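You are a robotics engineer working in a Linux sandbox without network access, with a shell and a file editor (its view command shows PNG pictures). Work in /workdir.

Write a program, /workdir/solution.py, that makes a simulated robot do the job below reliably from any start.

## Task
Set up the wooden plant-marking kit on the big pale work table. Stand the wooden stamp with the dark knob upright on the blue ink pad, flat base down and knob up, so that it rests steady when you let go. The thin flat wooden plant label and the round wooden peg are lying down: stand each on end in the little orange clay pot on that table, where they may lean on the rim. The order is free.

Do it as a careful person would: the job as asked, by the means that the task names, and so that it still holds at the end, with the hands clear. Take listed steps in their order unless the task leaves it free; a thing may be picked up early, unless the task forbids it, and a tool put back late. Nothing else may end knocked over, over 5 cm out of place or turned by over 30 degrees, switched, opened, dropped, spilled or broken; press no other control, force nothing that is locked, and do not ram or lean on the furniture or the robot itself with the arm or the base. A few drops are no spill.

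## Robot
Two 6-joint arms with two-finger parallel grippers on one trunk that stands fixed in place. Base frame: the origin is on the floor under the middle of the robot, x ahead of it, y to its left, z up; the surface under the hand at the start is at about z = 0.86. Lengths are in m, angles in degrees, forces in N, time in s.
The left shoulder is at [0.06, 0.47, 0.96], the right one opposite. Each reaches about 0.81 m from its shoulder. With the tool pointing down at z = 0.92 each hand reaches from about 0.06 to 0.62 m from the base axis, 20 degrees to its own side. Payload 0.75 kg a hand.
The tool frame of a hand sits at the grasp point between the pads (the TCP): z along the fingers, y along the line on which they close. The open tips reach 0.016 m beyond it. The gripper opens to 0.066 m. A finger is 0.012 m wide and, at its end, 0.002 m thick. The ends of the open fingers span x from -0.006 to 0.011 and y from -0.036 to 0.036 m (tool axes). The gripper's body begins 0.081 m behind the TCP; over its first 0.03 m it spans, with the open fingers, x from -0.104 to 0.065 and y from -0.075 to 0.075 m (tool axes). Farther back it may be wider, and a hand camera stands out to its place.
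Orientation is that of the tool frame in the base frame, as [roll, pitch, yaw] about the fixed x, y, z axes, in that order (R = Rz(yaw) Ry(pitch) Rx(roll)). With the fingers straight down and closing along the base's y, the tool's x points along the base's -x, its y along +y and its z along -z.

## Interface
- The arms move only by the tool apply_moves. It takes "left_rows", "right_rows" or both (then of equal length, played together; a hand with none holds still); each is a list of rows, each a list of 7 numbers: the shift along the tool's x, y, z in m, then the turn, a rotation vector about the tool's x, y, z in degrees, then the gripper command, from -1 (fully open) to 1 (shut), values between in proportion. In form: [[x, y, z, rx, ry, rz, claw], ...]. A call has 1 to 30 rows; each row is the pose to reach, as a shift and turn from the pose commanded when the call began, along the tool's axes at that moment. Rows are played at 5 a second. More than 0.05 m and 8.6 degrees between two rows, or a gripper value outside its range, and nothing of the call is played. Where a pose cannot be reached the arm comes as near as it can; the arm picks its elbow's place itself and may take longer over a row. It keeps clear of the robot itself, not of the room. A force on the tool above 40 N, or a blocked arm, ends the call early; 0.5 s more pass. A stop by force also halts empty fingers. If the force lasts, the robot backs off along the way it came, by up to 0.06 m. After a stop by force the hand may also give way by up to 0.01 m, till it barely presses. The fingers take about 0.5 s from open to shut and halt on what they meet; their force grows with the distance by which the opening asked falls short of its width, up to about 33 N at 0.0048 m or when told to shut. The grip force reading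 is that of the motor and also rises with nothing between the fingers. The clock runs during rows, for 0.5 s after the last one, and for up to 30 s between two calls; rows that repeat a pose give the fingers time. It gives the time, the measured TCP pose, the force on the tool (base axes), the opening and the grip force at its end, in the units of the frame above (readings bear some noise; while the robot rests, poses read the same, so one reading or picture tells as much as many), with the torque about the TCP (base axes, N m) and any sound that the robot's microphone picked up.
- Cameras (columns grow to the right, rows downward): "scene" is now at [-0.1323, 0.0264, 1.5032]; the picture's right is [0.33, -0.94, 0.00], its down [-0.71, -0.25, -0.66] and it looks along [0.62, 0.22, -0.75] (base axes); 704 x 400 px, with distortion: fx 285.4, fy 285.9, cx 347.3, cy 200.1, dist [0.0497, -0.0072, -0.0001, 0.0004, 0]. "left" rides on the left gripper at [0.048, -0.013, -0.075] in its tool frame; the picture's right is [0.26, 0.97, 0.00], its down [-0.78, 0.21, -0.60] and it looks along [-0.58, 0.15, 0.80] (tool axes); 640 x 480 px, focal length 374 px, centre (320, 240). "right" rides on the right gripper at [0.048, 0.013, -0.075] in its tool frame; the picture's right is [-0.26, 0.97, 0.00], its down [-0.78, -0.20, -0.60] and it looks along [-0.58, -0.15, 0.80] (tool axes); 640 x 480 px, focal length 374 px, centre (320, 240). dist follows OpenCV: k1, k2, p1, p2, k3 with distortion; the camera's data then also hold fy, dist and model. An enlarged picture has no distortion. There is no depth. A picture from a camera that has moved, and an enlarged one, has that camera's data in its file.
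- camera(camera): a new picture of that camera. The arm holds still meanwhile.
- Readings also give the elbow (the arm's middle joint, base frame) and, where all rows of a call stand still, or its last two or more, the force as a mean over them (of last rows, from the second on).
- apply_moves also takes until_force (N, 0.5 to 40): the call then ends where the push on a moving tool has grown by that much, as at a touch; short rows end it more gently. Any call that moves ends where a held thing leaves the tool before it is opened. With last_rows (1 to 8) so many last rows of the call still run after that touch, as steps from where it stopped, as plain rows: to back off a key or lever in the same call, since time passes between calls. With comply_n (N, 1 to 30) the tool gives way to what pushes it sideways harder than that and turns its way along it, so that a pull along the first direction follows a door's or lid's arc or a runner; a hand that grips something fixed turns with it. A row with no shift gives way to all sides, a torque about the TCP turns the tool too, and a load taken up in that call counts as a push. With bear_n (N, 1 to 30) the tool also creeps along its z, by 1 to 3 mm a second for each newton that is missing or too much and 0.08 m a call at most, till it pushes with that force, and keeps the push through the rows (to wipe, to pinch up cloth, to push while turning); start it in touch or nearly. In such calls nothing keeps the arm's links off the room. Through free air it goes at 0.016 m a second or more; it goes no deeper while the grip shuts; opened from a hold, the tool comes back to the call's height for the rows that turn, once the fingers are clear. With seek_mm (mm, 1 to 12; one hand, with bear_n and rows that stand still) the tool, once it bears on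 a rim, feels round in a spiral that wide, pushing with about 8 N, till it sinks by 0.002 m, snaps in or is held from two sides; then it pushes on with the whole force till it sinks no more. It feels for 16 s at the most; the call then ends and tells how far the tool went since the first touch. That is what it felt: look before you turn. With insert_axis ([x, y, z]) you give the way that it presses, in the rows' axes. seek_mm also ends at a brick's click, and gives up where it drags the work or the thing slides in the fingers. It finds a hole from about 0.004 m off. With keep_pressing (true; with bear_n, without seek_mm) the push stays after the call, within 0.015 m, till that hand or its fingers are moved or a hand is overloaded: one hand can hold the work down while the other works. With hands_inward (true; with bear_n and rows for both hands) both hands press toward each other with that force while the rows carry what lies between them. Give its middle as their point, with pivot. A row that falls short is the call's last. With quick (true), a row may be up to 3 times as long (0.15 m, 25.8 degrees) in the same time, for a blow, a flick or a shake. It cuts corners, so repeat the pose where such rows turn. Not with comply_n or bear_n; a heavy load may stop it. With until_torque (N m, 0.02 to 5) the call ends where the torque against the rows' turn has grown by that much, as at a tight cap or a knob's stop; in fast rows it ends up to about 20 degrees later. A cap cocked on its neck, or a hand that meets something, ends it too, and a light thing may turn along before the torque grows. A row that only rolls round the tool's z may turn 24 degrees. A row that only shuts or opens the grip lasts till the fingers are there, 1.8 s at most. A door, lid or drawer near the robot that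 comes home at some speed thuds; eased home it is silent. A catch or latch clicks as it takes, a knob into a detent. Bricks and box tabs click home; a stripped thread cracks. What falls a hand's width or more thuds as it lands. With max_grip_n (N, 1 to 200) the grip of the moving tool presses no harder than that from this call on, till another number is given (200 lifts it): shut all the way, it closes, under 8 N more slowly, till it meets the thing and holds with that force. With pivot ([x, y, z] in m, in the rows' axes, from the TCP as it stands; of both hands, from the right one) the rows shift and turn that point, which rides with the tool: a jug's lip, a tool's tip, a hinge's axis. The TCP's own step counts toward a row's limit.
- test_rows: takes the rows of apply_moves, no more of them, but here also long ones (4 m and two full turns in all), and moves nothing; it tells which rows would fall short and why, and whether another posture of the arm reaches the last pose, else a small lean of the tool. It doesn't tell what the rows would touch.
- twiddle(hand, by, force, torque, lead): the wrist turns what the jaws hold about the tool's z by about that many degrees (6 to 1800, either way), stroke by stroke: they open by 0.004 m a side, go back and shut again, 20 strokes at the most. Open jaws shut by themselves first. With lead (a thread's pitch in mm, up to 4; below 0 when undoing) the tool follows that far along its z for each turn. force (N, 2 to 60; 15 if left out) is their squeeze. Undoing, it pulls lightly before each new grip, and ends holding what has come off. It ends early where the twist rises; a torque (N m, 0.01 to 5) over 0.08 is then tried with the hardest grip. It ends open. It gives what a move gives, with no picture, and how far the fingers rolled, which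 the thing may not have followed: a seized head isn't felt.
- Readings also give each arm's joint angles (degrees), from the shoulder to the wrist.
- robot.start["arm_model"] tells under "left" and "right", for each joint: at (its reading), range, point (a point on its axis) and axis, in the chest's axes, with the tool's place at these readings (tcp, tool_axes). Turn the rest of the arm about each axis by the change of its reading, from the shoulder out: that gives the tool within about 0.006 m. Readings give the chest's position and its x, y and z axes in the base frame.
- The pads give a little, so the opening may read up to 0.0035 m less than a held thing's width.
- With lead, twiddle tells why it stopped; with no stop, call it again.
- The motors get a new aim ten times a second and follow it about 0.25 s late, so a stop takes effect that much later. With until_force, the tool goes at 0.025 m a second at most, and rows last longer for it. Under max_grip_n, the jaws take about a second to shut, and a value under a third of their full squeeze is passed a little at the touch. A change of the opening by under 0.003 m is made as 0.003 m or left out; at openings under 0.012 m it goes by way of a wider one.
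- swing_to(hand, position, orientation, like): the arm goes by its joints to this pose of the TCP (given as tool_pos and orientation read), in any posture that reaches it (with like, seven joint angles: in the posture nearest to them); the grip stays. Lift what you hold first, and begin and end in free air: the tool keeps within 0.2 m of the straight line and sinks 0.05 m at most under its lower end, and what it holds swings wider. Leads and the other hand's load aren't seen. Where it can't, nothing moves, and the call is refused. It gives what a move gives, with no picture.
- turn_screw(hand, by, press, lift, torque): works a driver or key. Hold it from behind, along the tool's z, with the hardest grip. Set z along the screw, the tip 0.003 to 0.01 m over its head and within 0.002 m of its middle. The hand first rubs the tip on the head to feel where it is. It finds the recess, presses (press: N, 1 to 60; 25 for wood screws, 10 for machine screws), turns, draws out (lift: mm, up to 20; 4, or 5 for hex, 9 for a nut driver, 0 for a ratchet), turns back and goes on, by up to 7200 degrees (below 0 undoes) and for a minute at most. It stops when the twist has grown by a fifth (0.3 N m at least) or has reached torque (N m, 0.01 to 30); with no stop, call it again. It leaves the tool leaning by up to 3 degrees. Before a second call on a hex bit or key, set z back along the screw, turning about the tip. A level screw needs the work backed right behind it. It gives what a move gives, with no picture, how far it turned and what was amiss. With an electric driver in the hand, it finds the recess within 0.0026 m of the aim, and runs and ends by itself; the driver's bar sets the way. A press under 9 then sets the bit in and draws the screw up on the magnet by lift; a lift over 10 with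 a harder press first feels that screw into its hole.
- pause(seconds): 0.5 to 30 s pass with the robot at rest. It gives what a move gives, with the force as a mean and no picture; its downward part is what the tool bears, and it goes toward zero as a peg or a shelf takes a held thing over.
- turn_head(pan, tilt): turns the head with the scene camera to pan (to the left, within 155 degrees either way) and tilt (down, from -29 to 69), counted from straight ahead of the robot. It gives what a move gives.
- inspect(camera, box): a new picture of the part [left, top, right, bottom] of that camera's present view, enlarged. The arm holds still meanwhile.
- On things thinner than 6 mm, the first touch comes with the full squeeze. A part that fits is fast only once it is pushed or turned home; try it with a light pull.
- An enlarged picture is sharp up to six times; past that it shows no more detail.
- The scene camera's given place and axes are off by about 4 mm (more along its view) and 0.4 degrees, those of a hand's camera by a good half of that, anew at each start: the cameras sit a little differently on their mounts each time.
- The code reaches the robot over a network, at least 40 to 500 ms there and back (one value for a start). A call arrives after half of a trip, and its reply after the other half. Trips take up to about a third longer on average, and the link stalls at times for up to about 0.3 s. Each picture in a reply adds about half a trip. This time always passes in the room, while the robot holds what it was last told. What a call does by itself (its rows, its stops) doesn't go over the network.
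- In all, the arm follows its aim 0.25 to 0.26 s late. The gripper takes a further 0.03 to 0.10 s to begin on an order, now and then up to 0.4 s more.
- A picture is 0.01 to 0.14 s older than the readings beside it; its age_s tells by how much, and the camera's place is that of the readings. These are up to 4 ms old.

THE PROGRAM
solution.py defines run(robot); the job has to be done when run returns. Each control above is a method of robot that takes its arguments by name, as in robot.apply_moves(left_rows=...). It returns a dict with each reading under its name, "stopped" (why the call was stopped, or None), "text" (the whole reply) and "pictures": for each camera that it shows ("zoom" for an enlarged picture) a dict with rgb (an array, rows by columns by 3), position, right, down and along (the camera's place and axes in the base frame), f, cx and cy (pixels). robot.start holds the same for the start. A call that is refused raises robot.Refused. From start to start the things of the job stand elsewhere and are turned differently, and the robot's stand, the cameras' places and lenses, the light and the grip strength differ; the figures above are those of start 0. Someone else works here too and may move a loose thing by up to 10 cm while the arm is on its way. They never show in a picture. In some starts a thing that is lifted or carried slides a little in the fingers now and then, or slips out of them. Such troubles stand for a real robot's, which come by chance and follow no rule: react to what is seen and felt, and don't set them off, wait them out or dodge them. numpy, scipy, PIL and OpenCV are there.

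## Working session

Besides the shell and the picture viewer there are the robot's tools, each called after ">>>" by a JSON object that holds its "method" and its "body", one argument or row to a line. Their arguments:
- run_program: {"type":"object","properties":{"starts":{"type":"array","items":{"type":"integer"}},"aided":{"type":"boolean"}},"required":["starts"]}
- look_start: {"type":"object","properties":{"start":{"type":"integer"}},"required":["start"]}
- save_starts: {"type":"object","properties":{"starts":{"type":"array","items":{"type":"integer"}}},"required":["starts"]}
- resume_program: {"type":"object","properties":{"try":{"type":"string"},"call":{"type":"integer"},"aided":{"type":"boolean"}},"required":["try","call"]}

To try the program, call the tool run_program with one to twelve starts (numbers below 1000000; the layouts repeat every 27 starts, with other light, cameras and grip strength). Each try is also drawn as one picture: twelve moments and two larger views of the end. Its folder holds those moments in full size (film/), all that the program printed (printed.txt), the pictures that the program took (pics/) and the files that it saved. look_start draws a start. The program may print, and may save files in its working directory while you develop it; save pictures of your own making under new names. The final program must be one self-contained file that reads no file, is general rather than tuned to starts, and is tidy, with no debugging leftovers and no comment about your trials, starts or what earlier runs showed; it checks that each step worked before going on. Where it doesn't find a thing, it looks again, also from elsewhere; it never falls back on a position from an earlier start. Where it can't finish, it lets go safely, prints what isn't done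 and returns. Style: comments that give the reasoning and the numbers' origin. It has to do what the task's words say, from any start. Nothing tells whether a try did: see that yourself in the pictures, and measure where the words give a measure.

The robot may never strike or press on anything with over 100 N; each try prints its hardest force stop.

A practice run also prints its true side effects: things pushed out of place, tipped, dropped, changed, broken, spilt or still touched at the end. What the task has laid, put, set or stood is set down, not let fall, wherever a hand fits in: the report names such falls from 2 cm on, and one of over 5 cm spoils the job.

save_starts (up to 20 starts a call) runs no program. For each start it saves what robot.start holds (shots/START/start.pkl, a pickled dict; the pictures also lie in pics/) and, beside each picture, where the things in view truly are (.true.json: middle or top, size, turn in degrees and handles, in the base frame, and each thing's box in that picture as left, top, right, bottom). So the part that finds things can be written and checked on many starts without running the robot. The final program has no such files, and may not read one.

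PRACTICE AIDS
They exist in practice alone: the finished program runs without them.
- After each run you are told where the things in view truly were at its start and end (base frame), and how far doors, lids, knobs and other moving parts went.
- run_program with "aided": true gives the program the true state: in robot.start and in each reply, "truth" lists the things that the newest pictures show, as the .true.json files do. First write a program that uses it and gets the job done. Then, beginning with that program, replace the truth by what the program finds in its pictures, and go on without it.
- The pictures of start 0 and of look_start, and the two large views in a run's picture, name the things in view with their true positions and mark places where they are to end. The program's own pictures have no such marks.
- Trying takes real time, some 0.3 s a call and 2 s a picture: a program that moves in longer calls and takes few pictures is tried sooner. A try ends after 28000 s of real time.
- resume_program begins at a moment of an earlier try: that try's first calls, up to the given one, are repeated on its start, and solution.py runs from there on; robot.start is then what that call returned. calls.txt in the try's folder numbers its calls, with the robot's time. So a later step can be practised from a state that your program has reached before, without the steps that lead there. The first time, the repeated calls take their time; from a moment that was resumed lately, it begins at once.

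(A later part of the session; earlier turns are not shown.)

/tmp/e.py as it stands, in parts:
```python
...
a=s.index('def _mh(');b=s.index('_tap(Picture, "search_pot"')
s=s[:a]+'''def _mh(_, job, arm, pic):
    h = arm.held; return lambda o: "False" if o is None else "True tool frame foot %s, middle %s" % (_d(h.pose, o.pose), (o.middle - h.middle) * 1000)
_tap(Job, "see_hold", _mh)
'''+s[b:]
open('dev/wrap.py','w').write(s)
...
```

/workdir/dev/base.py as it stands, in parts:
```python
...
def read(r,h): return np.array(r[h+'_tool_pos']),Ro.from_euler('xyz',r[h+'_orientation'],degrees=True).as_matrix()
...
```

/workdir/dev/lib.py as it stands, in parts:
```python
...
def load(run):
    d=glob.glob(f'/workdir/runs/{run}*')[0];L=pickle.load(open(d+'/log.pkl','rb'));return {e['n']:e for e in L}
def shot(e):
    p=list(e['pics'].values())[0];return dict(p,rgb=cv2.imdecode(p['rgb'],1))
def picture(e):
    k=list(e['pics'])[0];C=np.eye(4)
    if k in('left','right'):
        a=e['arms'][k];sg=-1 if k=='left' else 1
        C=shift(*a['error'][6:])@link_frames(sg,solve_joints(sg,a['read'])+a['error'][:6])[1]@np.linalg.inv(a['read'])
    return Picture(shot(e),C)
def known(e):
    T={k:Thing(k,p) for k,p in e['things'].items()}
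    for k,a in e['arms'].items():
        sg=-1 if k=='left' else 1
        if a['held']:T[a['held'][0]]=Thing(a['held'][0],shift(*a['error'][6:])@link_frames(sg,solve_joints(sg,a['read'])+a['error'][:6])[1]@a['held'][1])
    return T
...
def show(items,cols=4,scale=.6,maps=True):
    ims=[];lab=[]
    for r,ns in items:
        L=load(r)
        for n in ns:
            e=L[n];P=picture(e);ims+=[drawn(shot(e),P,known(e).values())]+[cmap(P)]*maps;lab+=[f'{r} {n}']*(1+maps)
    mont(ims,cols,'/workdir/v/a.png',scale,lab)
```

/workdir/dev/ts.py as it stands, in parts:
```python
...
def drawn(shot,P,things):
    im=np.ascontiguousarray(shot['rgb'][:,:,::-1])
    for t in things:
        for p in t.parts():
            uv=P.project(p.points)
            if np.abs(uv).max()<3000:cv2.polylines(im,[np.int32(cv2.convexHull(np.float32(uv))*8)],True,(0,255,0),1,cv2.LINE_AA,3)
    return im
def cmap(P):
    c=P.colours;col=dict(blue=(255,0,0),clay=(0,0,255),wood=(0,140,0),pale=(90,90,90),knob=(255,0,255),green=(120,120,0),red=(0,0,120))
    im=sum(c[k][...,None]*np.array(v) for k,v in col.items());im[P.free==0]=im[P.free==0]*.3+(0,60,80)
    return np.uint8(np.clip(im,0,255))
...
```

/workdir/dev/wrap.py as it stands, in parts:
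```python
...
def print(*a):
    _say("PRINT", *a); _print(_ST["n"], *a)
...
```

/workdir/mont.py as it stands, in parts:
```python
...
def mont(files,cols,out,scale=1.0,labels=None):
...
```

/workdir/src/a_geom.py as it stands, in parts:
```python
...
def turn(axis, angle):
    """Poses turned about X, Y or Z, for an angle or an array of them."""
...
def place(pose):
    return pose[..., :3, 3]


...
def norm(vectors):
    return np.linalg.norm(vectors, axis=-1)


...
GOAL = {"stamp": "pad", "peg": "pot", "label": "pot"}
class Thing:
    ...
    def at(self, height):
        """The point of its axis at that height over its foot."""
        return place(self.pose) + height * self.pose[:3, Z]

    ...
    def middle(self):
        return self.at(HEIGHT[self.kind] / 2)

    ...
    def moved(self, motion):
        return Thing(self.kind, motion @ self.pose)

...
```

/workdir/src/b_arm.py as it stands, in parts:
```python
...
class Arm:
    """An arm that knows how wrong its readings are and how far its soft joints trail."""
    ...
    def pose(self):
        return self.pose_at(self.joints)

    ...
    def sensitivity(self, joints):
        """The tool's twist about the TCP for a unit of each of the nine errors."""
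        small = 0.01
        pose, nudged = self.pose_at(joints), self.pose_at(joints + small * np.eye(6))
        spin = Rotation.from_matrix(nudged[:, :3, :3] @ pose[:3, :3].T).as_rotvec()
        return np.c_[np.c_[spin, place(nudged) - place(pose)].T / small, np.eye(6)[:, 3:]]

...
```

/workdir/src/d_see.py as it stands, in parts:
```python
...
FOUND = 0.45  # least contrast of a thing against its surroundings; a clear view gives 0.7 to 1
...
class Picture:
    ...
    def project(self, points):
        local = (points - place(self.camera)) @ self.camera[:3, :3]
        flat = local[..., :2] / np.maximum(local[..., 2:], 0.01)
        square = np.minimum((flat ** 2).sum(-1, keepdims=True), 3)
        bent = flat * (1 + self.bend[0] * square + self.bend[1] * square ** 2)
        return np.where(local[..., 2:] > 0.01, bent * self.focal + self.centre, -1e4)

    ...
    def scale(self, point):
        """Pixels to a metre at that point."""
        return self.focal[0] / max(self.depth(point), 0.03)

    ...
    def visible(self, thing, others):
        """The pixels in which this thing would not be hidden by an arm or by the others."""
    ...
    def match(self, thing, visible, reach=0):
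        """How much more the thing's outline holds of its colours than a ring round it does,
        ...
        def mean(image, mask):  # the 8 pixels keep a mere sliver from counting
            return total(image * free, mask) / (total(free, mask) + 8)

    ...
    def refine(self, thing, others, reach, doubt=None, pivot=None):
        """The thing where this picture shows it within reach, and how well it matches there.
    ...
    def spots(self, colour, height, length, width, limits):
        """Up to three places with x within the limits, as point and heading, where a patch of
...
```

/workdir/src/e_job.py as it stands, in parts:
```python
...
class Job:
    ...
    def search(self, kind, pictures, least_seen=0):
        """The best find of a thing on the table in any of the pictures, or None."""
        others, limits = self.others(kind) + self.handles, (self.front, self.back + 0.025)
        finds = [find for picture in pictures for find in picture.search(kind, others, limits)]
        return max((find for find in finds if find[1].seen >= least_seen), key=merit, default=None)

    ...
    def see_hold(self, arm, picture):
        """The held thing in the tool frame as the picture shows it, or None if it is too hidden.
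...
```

View /workdir/v/a.png

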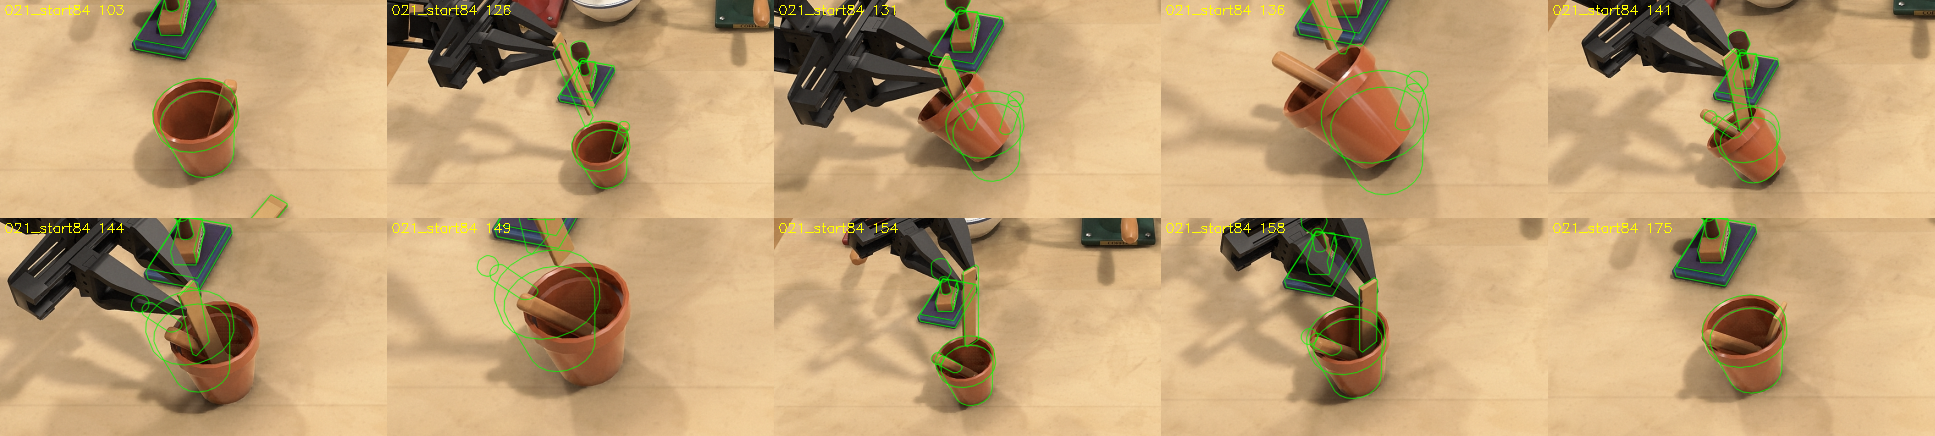

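```bash
cd /workdir && python3 -c "
exec(open('dev/lib.py').read())
L=load('021_start84')
for n in(102,112,125,126,127,128,131,138):
    e=L[n];T={t['name']:t for t in e['rep']['truth']}
    print(n,{k:(t['centre'],t['yaw'],t['tilt'],t['foot_top_z']) for k,t in T.items() if k in('plant label','seedling pot')})
    if e['pics']:
        K=known(e);print('   believed',K['label'].middle*1000,'foot',K['label'].at(0)*1000,'pot',K['pot'].middle*1000)
e=L[126];P=picture(e);K=known(e)
lab=K.pop('label');a=e['arms']['left'];tool=lab.pose@np.linalg.inv(a['held'][1])
class A:pose=tool;held=Thing('label',a['held'][1])
j=Job.__new__(Job);j.things=K
h=j.see_hold(A,P).moved(tool);print('fit',h.middle*1000,h.at(0)*1000,P.match(h,P.visible(h,K.values())))
mont([shot(e)['rgb'],drawn(shot(e),P,[h]),cmap(P)],3,'/workdir/v/a.png',.9,['a','b','c'])
"
```

```text
102 {'seedling pot': ([0.345, 0.172, 0.894], -84.0, 0, [0.86, 0.928]), 'plant label': ([0.245, 0.132, 0.862], -122.0, 0, [0.86, 0.864])}
   believed [252.1  131.49 862.  ] foot [201.   162.93 862.  ] pot [354.2  173.03 894.  ]
112 {'seedling pot': ([0.345, 0.172, 0.894], -84.0, 0, [0.86, 0.928]), 'plant label': ([0.245, 0.132, 0.862], -122.0, 0, [0.86, 0.864])}
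   believed [252.1  131.49 862.  ] foot [201.   162.93 862.  ] pot [354.2  173.03 894.  ]
125 {'seedling pot': ([0.345, 0.172, 0.894], -84.0, 0, [0.86, 0.928]), 'plant label': ([0.37, 0.191, 1.022], -10.0, 100, [0.963, 1.082])}
   believed [ 366.95  192.12 1016.18] foot [364.32 184.39 956.73] pot [354.2  173.03 894.  ]
126 {'seedling pot': ([0.345, 0.172, 0.894], -84.0, 0, [0.86, 0.928]), 'plant label': ([0.37, 0.191, 1.022], -10.0, 100, [0.962, 1.082])}
   believed [ 366.95  192.12 1016.18] foot [364.32 184.39 956.73] pot [354.2  173.03 894.  ]
127 {'seedling pot': ([0.345, 0.172, 0.894], -84.0, 0, [0.86, 0.928]), 'plant label': ([0.361, 0.194, 1.01], -11.0, 100, [0.951, 1.069])}
128 {'seedling pot': ([0.361, 0.197, 0.901], -80.0, 43, [0.841, 0.961]), 'plant label': ([0.365, 0.201, 0.94], -12.0, 92, [0.88, 1.0])}
131 {'seedling pot': ([0.365, 0.194, 0.901], -74.0, 39, [0.842, 0.96]), 'plant label': ([0.363, 0.197, 0.931], -13.0, 95, [0.871, 0.991])}
   believed [364.37 192.1  936.27] foot [364.4  183.06 876.95] pot [354.2  173.03 894.  ]
138 {'seedling pot': ([0.365, 0.194, 0.901], -74.0, 38, [0.843, 0.96]), 'plant label': ([0.361, 0.198, 1.041], -14.0, 95, [0.981, 1.101])}
   believed [ 363.82  192.5  1044.29] foot [364.43 183.37 984.99] pot [377.16 194.72 894.  ]
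fit [ 372.77  189.45 1027.92] [371.38 180.27 968.65] Match(contrast=np.float64(0.7043579071760178), seen=np.float64(0.9607396870554765), offset=array([0, 0]))
```

View /workdir/v/a.png

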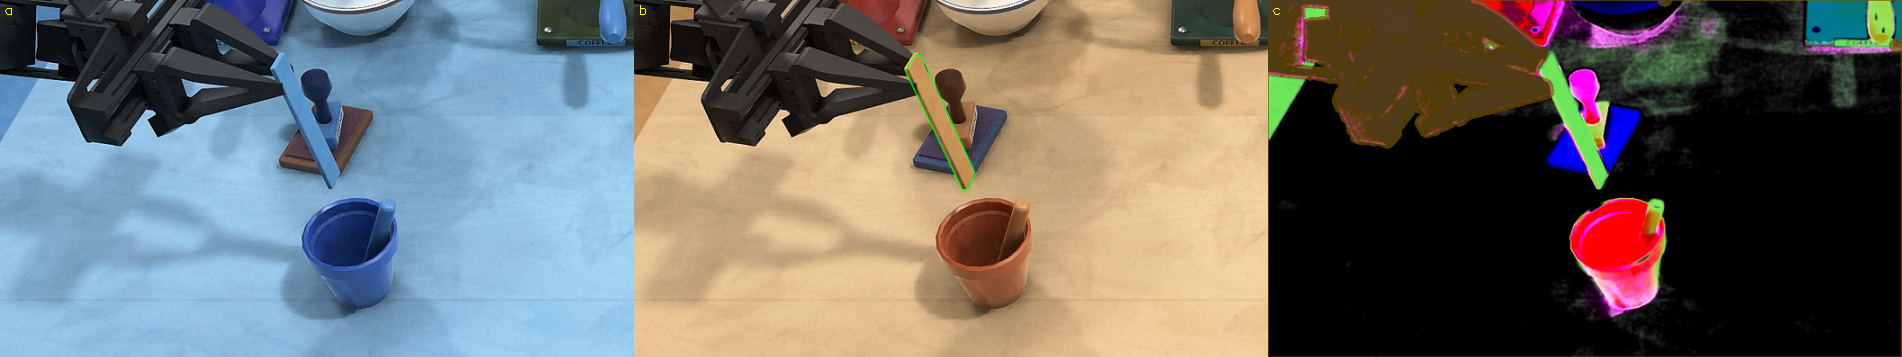

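```bash
cd /workdir && cat > dev/tc.py <<'E'
# variants of see_hold at the lead-in, against the truth
exec(open('/workdir/dev/lib.py').read())
N={'rubber stamp':'stamp','ink pad':'pad','dolly peg':'peg','seedling pot':'pot','plant label':'label'}
C=[]
for run in sys.argv[1:]:
  for d in sorted(glob.glob(f'/workdir/runs/{run}*')):
    L=load(d.split('/')[-1]);ev=open(d+'/events.txt').read().split('\n');first=set()
    for i,l in enumerate(ev):
        w=l.split()
        if len(w)>3 and w[2]=='grip' and w[3]=='0.000':first=set()
        if len(w)>3 and w[2]=='in_place' and w[3]=='True' and ev[i-1].split()[2]=='look' and w[4] in('pot','pad'):
            e=L[int(w[0])];T={N[t['name']]:t for t in e['rep']['truth'] if t['name'] in N}
            side=[s for s,a in e['arms'].items() if a['held']][0];k=e['arms'][side]['held'][0]
            if k not in T or w[4] not in T or k in first:continue
            first.add(k);C.append((d[-11:],e,side,k,w[4],(np.array(T[k]['centre'])-T[w[4]]['centre'])))
pickle.dump(C,open('/workdir/v/cases.pkl','wb'));print(len(C))
E
python3 dev/tc.py 017 019 020 021
cat > dev/tc2.py <<'E'
exec(open('/workdir/dev/lib.py').read())
C=pickle.load(open('/workdir/v/cases.pkl','rb'))
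out=[]
for name,e,side,k,b,true in C:
    P=picture(e);K=known(e);a=e['arms'][side];arm=Arm.__new__(Arm);arm.sign=-1 if side=='left' else 1;arm.error=a['error'];arm.doubt=a['doubt'];arm.read_pose=a['read'];arm.held=Thing(k,a['held'][1])
    th=K.pop(k);j=Job.__new__(Job);j.things=K
    h=j.see_hold(arm,P)
    rows=arm.sensitivity(arm.joints);D=rows@arm.doubt@rows.T
    ray=th.middle-place(P.camera);ray/=norm(ray)
    out.append(dict(name=name,k=k,prior=true-(th.middle-K[b].middle),post=None if h is None else true-(h.moved(arm.pose).middle-K[b].middle),ray=ray,tool=arm.pose,D=D,mid=th.middle,side=side))
pickle.dump(out,open('/workdir/v/c2.pkl','wb'))
for k in GOAL:
    A=[o for o in out if o['k']==k and o['post'] is not None]
    for w in('prior','post'):
        E=np.array([o[w] for o in A])*1000;Et=np.array([o['tool'][:3,:3].T@o[w] for o in A])*1000
        print(k,w,len(A),'mean',E.mean(0),'sd',E.std(0),'tool mean',Et.mean(0),'sd',Et.std(0),'xy max',np.sort(norm(E[:,:2]))[-4:])
    print('  arm sd',np.mean([np.sqrt(np.diag(o['D'])[3:]) for o in A],0)*1000)
E
python3 dev/tc2.py
```

```text
120
stamp prior 40 mean [2.15 0.19 1.09] sd [3.23 2.67 2.28] tool mean [-0.54  1.29 -0.68] sd [3.01 3.13 2.7 ] xy max [ 7.81  8.55  8.7  10.98]
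stamp post 40 mean [1.73 0.19 1.51] sd [2.43 1.07 2.29] tool mean [-0.75  1.02 -1.15] sd [2.04 2.1  2.47] xy max [5.79 6.38 6.51 7.6 ]
  arm sd [1.36 1.71 1.81]
peg prior 34 mean [ 2.37 -1.35 -0.53] sd [3.26 4.96 3.07] tool mean [ 0.14 -1.11  0.94] sd [3.19 3.24 5.44] xy max [ 9.66 10.29 12.43 23.76]
peg post 34 mean [ 1.94 -0.37 -2.19] sd [2.25 1.6  2.49] tool mean [ 2.34 -1.07 -0.3 ] sd [2.52 2.29 2.07] xy max [5.02 5.47 5.7  7.39]
  arm sd [3.   2.54 2.82]
label prior 28 mean [ 1.82 -0.37 -0.34] sd [3.35 3.39 2.89] tool mean [-0.18  0.06  1.85] sd [2.83 3.41 3.39] xy max [ 8.4   9.92 12.22 12.25]
label post 28 mean [ 1.09  0.02 -1.76] sd [2.24 0.92 2.07] tool mean [ 1.3  -0.05  0.81] sd [2.26 2.2  1.45] xy max [3.3  4.23 6.92 7.  ]
  arm sd [3.15 3.16 3.17]
```

```bash
cd /workdir && cat > dev/tc3.py <<'E'
exec(open('/workdir/dev/lib.py').read())
import itertools
C=pickle.load(open('/workdir/v/cases.pkl','rb'))
S=[]
for name,e,side,k,b,true in C:
    P=picture(e);K=known(e);a=e['arms'][side];arm=Arm.__new__(Arm);arm.sign=-1 if side=='left' else 1;arm.error=a['error'];arm.doubt=a['doubt'];arm.read_pose=a['read'];arm.held=Thing(k,a['held'][1])
    K.pop(k);S.append((k,P,K,arm,b,true))
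def hold(arm,P,K,slip,wa,base):
    tool=arm.pose;axes=np.kron(np.eye(2),tool[:3,:3]);rows=arm.sensitivity(arm.joints)
    doubt=axes@np.diag([.025,.1,.025,*slip])**2@axes.T+wa*rows@arm.doubt@rows.T+np.diag([0,0,0,*base])**2
    sw=np.arange(-30,31,15);F=[P.refine(arm.held.moved(tool@turn(Y,s)),list(K.values()),.012,doubt,place(tool)) for s in sw]
    sc=np.array([m.contrast for _,m in F])-.04*np.sqrt(np.abs(sw)/5);t,m=F[sc.argmax()]
    return t if sc.max()>FOUND and m.seen>.35 else None
for v in[((.005,.003,.005),0,(0,0,0)),((.005,.003,.005),1,(0,0,0)),((.003,.001,.003),1,(0,0,0)),((.003,.001,.003),0,(.004,.003,.002)),((.003,.001,.003),0,(.005,.004,.001)),((.002,.0,.002),0,(.005,.004,.001))]:
    E={k:[] for k in GOAL}
    for k,P,K,arm,b,true in S:
        t=hold(arm,P,K,*v)
        if t:E[k].append((true-(t.middle-K[b].middle))*1000)
    print(v)
    for k in E:A=np.array(E[k]);print('   ',k,len(A),A.mean(0),A.std(0),'rms xy %.2f'%np.sqrt((A[:,:2]**2).sum(1).mean()),np.sort(norm(A[:,:2]))[-3:])
E
python3 dev/tc3.py
```

```text
((0.005, 0.003, 0.005), 0, (0, 0, 0))
    stamp 40 [1.73 0.19 1.51] [2.43 1.07 2.29] rms xy 3.17 [6.38 6.51 7.6 ]
    peg 34 [ 1.94 -0.37 -2.19] [2.25 1.6  2.49] rms xy 3.40 [5.47 5.7  7.39]
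    label 28 [ 1.09  0.02 -1.76] [2.24 0.92 2.07] rms xy 2.65 [4.23 6.92 7.  ]
((0.005, 0.003, 0.005), 1, (0, 0, 0))
    stamp 40 [1.7  0.16 1.57] [2.42 0.99 2.41] rms xy 3.12 [6.25 6.44 7.24]
    peg 34 [ 1.7  -0.37 -1.99] [2.07 1.6  2.42] rms xy 3.14 [5.45 5.46 6.74]
    label 28 [ 0.95  0.01 -1.63] [2.02 0.85 1.92] rms xy 2.39 [4.19 4.36 6.94]
((0.003, 0.001, 0.003), 1, (0, 0, 0))
    stamp 40 [1.85 0.14 1.43] [2.45 0.97 2.26] rms xy 3.22 [6.45 7.11 8.04]
    peg 34 [ 1.72 -0.41 -2.  ] [2.04 1.64 2.47] rms xy 3.16 [5.34 5.35 6.8 ]
    label 28 [ 1.01 -0.01 -1.57] [2.04 0.84 2.02] rms xy 2.43 [3.39 4.7  7.38]
((0.003, 0.001, 0.003), 0, (0.004, 0.003, 0.002))
    stamp 40 [1.89 0.22 1.35] [2.01 1.   1.77] rms xy 2.94 [5.31 5.58 6.19]
    peg 34 [ 1.39 -0.37 -1.71] [2.01 1.58 2.5 ] rms xy 2.93 [5.52 5.6  6.3 ]
    label 28 [ 0.57 -0.01 -1.37] [1.75 0.79 2.12] rms xy 2.00 [2.82 3.39 5.82]
((0.003, 0.001, 0.003), 0, (0.005, 0.004, 0.001))
    stamp 40 [1.95 0.26 1.26] [2.08 1.03 1.7 ] rms xy 3.05 [5.47 5.81 6.2 ]
    peg 34 [ 1.05 -0.36 -1.42] [2.09 1.59 2.65] rms xy 2.85 [4.96 5.57 6.65]
    label 28 [ 0.31 -0.04 -1.16] [1.82 0.8  2.3 ] rms xy 2.01 [2.99 4.76 5.11]
((0.002, 0.0, 0.002), 0, (0.005, 0.004, 0.001))
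    stamp 40 [2.05 0.29 1.17] [2.3  1.07 1.83] rms xy 3.27 [5.46 5.55 8.14]
    peg 34 [ 0.85 -0.36 -1.21] [2.27 1.6  2.87] rms xy 2.93 [4.85 5.53 6.82]
    label 28 [ 0.14 -0.06 -1.  ] [1.95 0.81 2.56] rms xy 2.12 [3.06 4.61 5.31]
```

```bash
cd /workdir && cat > dev/tl.py <<'E'
# forces and steps in every Arm.lower
import sys,glob,pickle,numpy as np,re
np.set_printoptions(precision=1,suppress=True,linewidth=220)
for run in sys.argv[1:]:
  for d in sorted(glob.glob(f'/workdir/runs/{run}*')):
    L={e['n']:e for e in pickle.load(open(d+'/log.pkl','rb'))};ev=open(d+'/events.txt').read().split('\n')
    for i,l in enumerate(ev):
        w=l.split()
        if len(w)>3 and w[2]=='lower':
            st=[float(x) for x in re.findall(r'-?\d+\.?\d*',l.split('steps')[1])];n=int(w[0]);side=[k for k in L[n]['kw']][0][:-5]
            F=np.array([L[m]['rep'][side+'_wrist_force'][2] for m in range(n-len(st)+1,n+1)])
            h=float(re.findall(r'-?\d+\.?\d*',l.split('[')[1])[2])
            if h>4 or F.max()>17:print(d[-2:],n,w[3][0],'pick' if '0.000' in ev[i+1] else 'set ',h,np.array(st),F)
E
python3 dev/tl.py 019 020 021
```

```text
55 46 T set  5.4 [-2.1 -0.7  0.   0.   0.   0.4] [-3.2 -1.4  6.6  1.6  5.9 -2.9]
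57 61 T pick 5.0 [-5.8 -0.6 -0.2  0.   0.   0.6] [-0.8  3.4  5.4  8.9  8.   0.7]
58 123 T pick 1.0 [-2.4 -3.5 -3.6 -2.4 -0.1 -0.1  0.2] [ 6.5  5.5  4.4  4.7  9.1 17.9  2.2]
63 84 T pick 4.4 [ 0.1 -0.3 -2.  -3.7 -2.3 -0.4 -0.1  0.   0.  -0.1] [ 3.6  4.3  6.8  2.1  7.5  6.2 11.7 16.  19.6  3.1]
67 67 T pick 5.7 [-2.5 -4.  -1.8  0.   0.   0.   0.   0.4] [ 7.1  2.5  8.7 13.1 14.9 20.4 25.3  2.6]
72 126 T set  9.4 [-0.1 -0.6 -0.2 -0.4 -0.1  0.3] [ 8.7 10.4 12.5 15.5 15.5  5.1]
78 64 T pick 5.9 [-2.6 -3.8 -0.2 -0.1 -0.1  0.  -0.2] [ 0.9 -2.5  3.4  2.6 10.2 13.6 -0.8]
78 128 T pick 4.3 [-0.4 -2.7 -3.1 -2.7 -0.3 -0.1 -0.1 -0.1  0.1] [ 5.5  6.4  5.2  8.3 14.2 21.2 27.9 34.   2.8]
79 121 T pick 1.6 [-2.9 -3.1 -2.4 -3.  -0.4 -0.2  0.1] [ 6.7  3.9  3.8  7.1 11.8 17.8  3.4]
81 80 T pick 7.2 [-0.7 -5.  -0.2  0.  -0.1 -0.2  0.5] [ 1.6  3.5  0.8  7.2  7.1  7.1 -0.1]
82 69 T pick 5.2 [-1.  -1.2 -3.4 -3.1 -0.3  0.   0.   0.   0.3] [ 4.5  5.5  6.9  4.2  9.7 16.2 20.8 26.9  3.4]
84 64 T pick 11.1 [-1.7  0.   0.   0.   0.   0. ] [ 5.2  9.  12.2  9.9 15.2  2.6]
85 68 T pick 5.8 [-4.  -2.7 -0.1 -0.1 -0.1  0.  -0.5] [ 6.1  7.7 10.3 10.9 13.  16.2  3.1]
86 71 T pick 4.6 [-0.4 -3.6 -1.4 -3.1 -0.1  0.  -0.1  0.   0. ] [ 0.3 -0.9  3.4  1.5  6.4 13.8 13.  16.3  1. ]
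87 110 T pick 4.4 [-3.5 -4.2 -1.1  0.  -0.1  0.   0.   0.2] [ 7.2  4.8  4.1  9.9  8.3 13.2 14.1  2.2]
```

```bash
cd /workdir && python3 -c "
exec(open('dev/lib.py').read())
L=load('021_start85')
print([(n,list(e['pics'])) for n,e in L.items() if e['pics'] and n>136])
e=L[141];K=known(e)
for n in(139,140,143,145,157,165,166):
    P=picture(L[n]);O=[K['pad'],K['pot']]
    print(n,[(p.round(3),) for p,h in P.spots('knob',.062,.028,0,(.2,.62))],[(t.middle.round(3),round(t.lean),round(m.contrast,2),round(m.seen,2)) for t,m in P.search('stamp',O,(.2,.62))])
show([('021_start85',[139,143,145,157,165])],4,.6,True)
"; grep find_bounds runs/021_start85/events.txt
```

```text
[(139, ['zoom']), (140, ['zoom']), (141, ['zoom']), (143, ['left']), (145, ['left']), (147, ['left']), (149, ['left']), (151, ['left']), (153, ['left']), (157, ['right']), (161, ['left']), (162, ['zoom']), (165, ['zoom']), (166, ['zoom']), (167, ['zoom']), (168, ['zoom'])]
139 [(array([ 0.62, -0.16,  0.92]),), (array([0.41, 0.09, 0.92]),), (array([0.39, 0.05, 0.92]),)] []
140 [(array([0.58, 0.19, 0.92]),), (array([0.61, 0.35, 0.92]),), (array([0.57, 0.19, 0.92]),)] [(array([0.56, 0.18, 0.91]), 0, np.float64(0.52), np.float64(1.0))]
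143 [(array([0.56, 0.17, 0.92]),), (array([ 0.53, -0.54,  0.92]),), (array([0.47, 0.17, 0.92]),)] [(array([0.55, 0.19, 0.91]), 0, np.float64(0.52), np.float64(1.0)), (array([ 0.56, -0.83,  0.87]), 86, np.float64(0.51), np.float64(0.27))]
145 [(array([0.47, 0.16, 0.92]),), (array([0.57, 0.18, 0.92]),), (array([ 0.61, -0.2 ,  0.92]),)] [(array([0.47, 0.15, 0.9 ]), 0, np.float64(0.57), np.float64(0.36))]
157 [(array([0.56, 0.23, 0.92]),), (array([0.59, 0.32, 0.92]),), (array([0.59, 0.29, 0.92]),)] [(array([0.57, 0.24, 0.9 ]), 0, np.float64(0.57), np.float64(0.77))]
165 [(array([0.41, 0.09, 0.92]),), (array([0.39, 0.05, 0.92]),), (array([ 0.62, -0.16,  0.92]),)] []
166 [(array([0.58, 0.19, 0.92]),), (array([0.57, 0.19, 0.92]),), (array([0.61, 0.35, 0.92]),)] [(array([0.56, 0.18, 0.91]), 0, np.float64(0.45), np.float64(1.0)), (array([0.56, 0.18, 0.91]), 0, np.float64(0.53), np.float64(1.0))]
  8   6.1 find_bounds front 0.206 back 0.634 [(array([605.2, -39.4, 965. ]), np.float64(0.017)), (array([606.6, 364.6, 925. ]), np.float64(0.017))]
```

View /workdir/v/a.png

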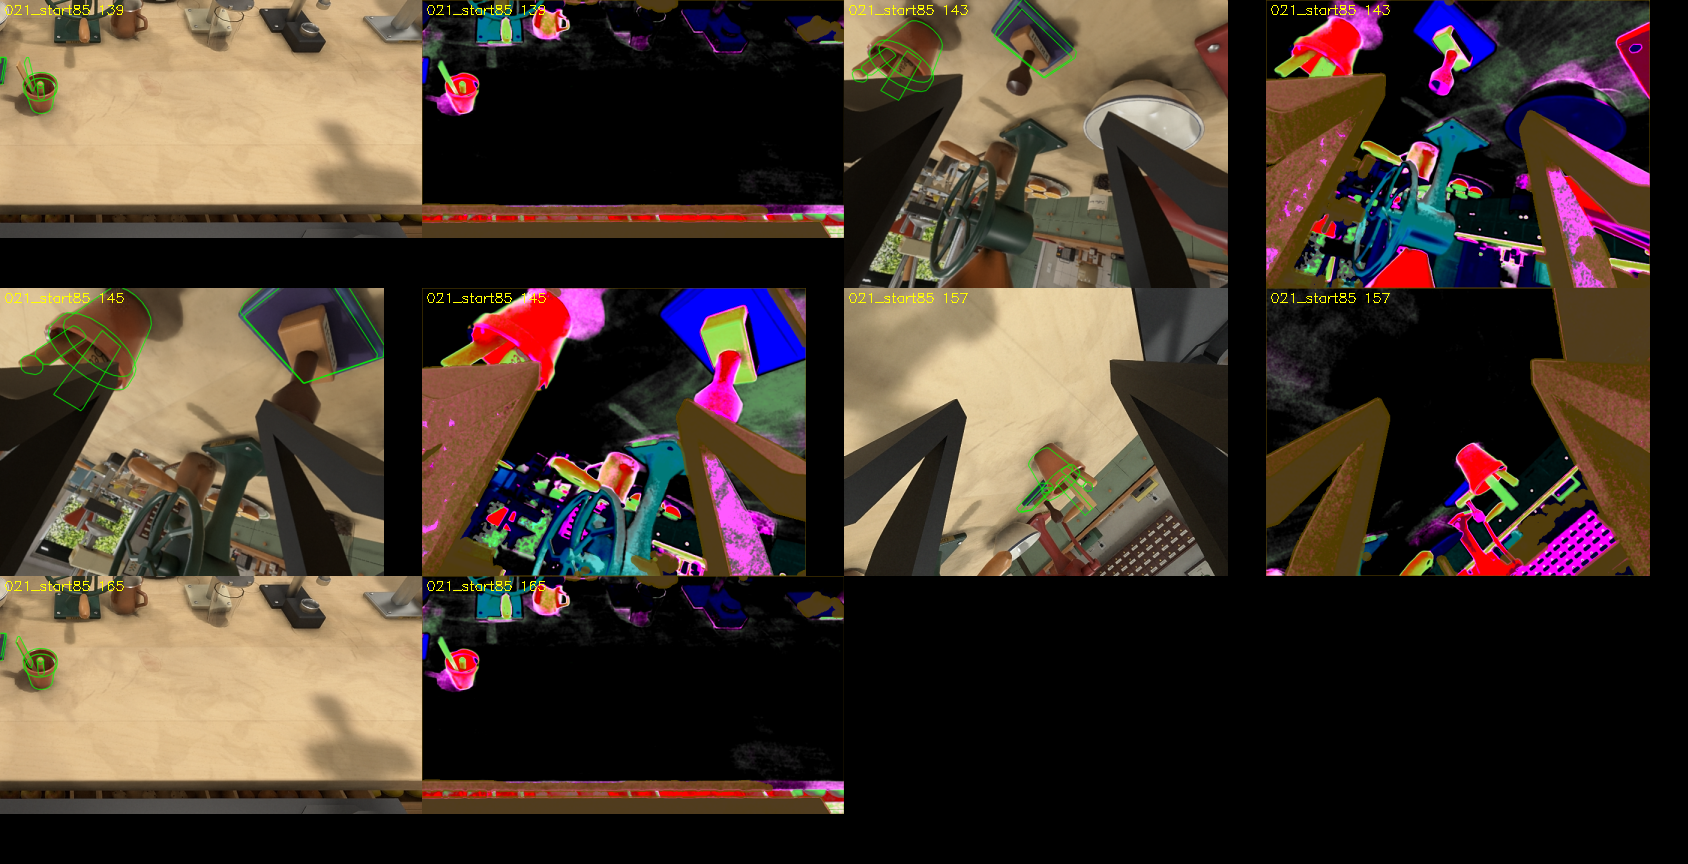

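```bash
cd /workdir && python3 -c "
exec(open('dev/lib.py').read())
L=load('021_start85')
e=L[168];K=known(e);ims=[]
for n in(140,166,167):
    P=picture(L[n]);O=[K['pad'],K['pot']]
    print(n,[(p.round(3),) for p,h in P.spots('knob',.062,.028,0,(.206,.659))],[(t.middle.round(3),round(t.lean),round(m.contrast,2),round(m.seen,2)) for t,m in P.search('stamp',O,(.206,.659))],P.refine(K['stamp'],O,.008)[1])
    u,v=P.project(K['stamp'].middle).astype(int);r=int(P.scale(K['stamp'].middle)*.07);s=np.s_[max(v-r,0):v+r,max(u-r,0):u+r]
    for im in(drawn(shot(L[n]),P,[K['stamp']]),np.uint8(255*np.dstack([P.colours['knob'],P.colours['varnish'],P.colours['blue']]))):ims.append(cv2.resize(im[s],(400,400),interpolation=cv2.INTER_NEAREST))
mont(ims,6,'/workdir/v/a.png',.7,['']*6)
"
```

```text
140 [(array([0.58, 0.19, 0.92]),), (array([0.66, 0.39, 0.92]),), (array([0.61, 0.35, 0.92]),)] [] Match(contrast=np.float64(0.5094957530379375), seen=np.float64(1.0), offset=array([0, 0]))
166 [(array([0.58, 0.19, 0.92]),), (array([0.66, 0.39, 0.92]),), (array([0.57, 0.19, 0.92]),)] [(array([0.56, 0.18, 0.91]), 0, np.float64(0.45), np.float64(1.0)), (array([0.56, 0.18, 0.91]), 0, np.float64(0.53), np.float64(1.0))] Match(contrast=np.float64(0.5339201266550366), seen=np.float64(1.0), offset=array([0, 0]))
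167 [(array([0.58, 0.19, 0.92]),), (array([0.57, 0.19, 0.92]),), (array([0.55, 0.18, 0.92]),)] [(array([0.56, 0.18, 0.91]), 0, np.float64(0.65), np.float64(1.0)), (array([0.56, 0.18, 0.91]), 0, np.float64(0.78), np.float64(1.0)), (array([0.56, 0.18, 0.91]), 0, np.float64(0.62), np.float64(1.0))] Match(contrast=np.float64(0.7616634986386308), seen=np.float64(1.0), offset=array([0, 0]))
```

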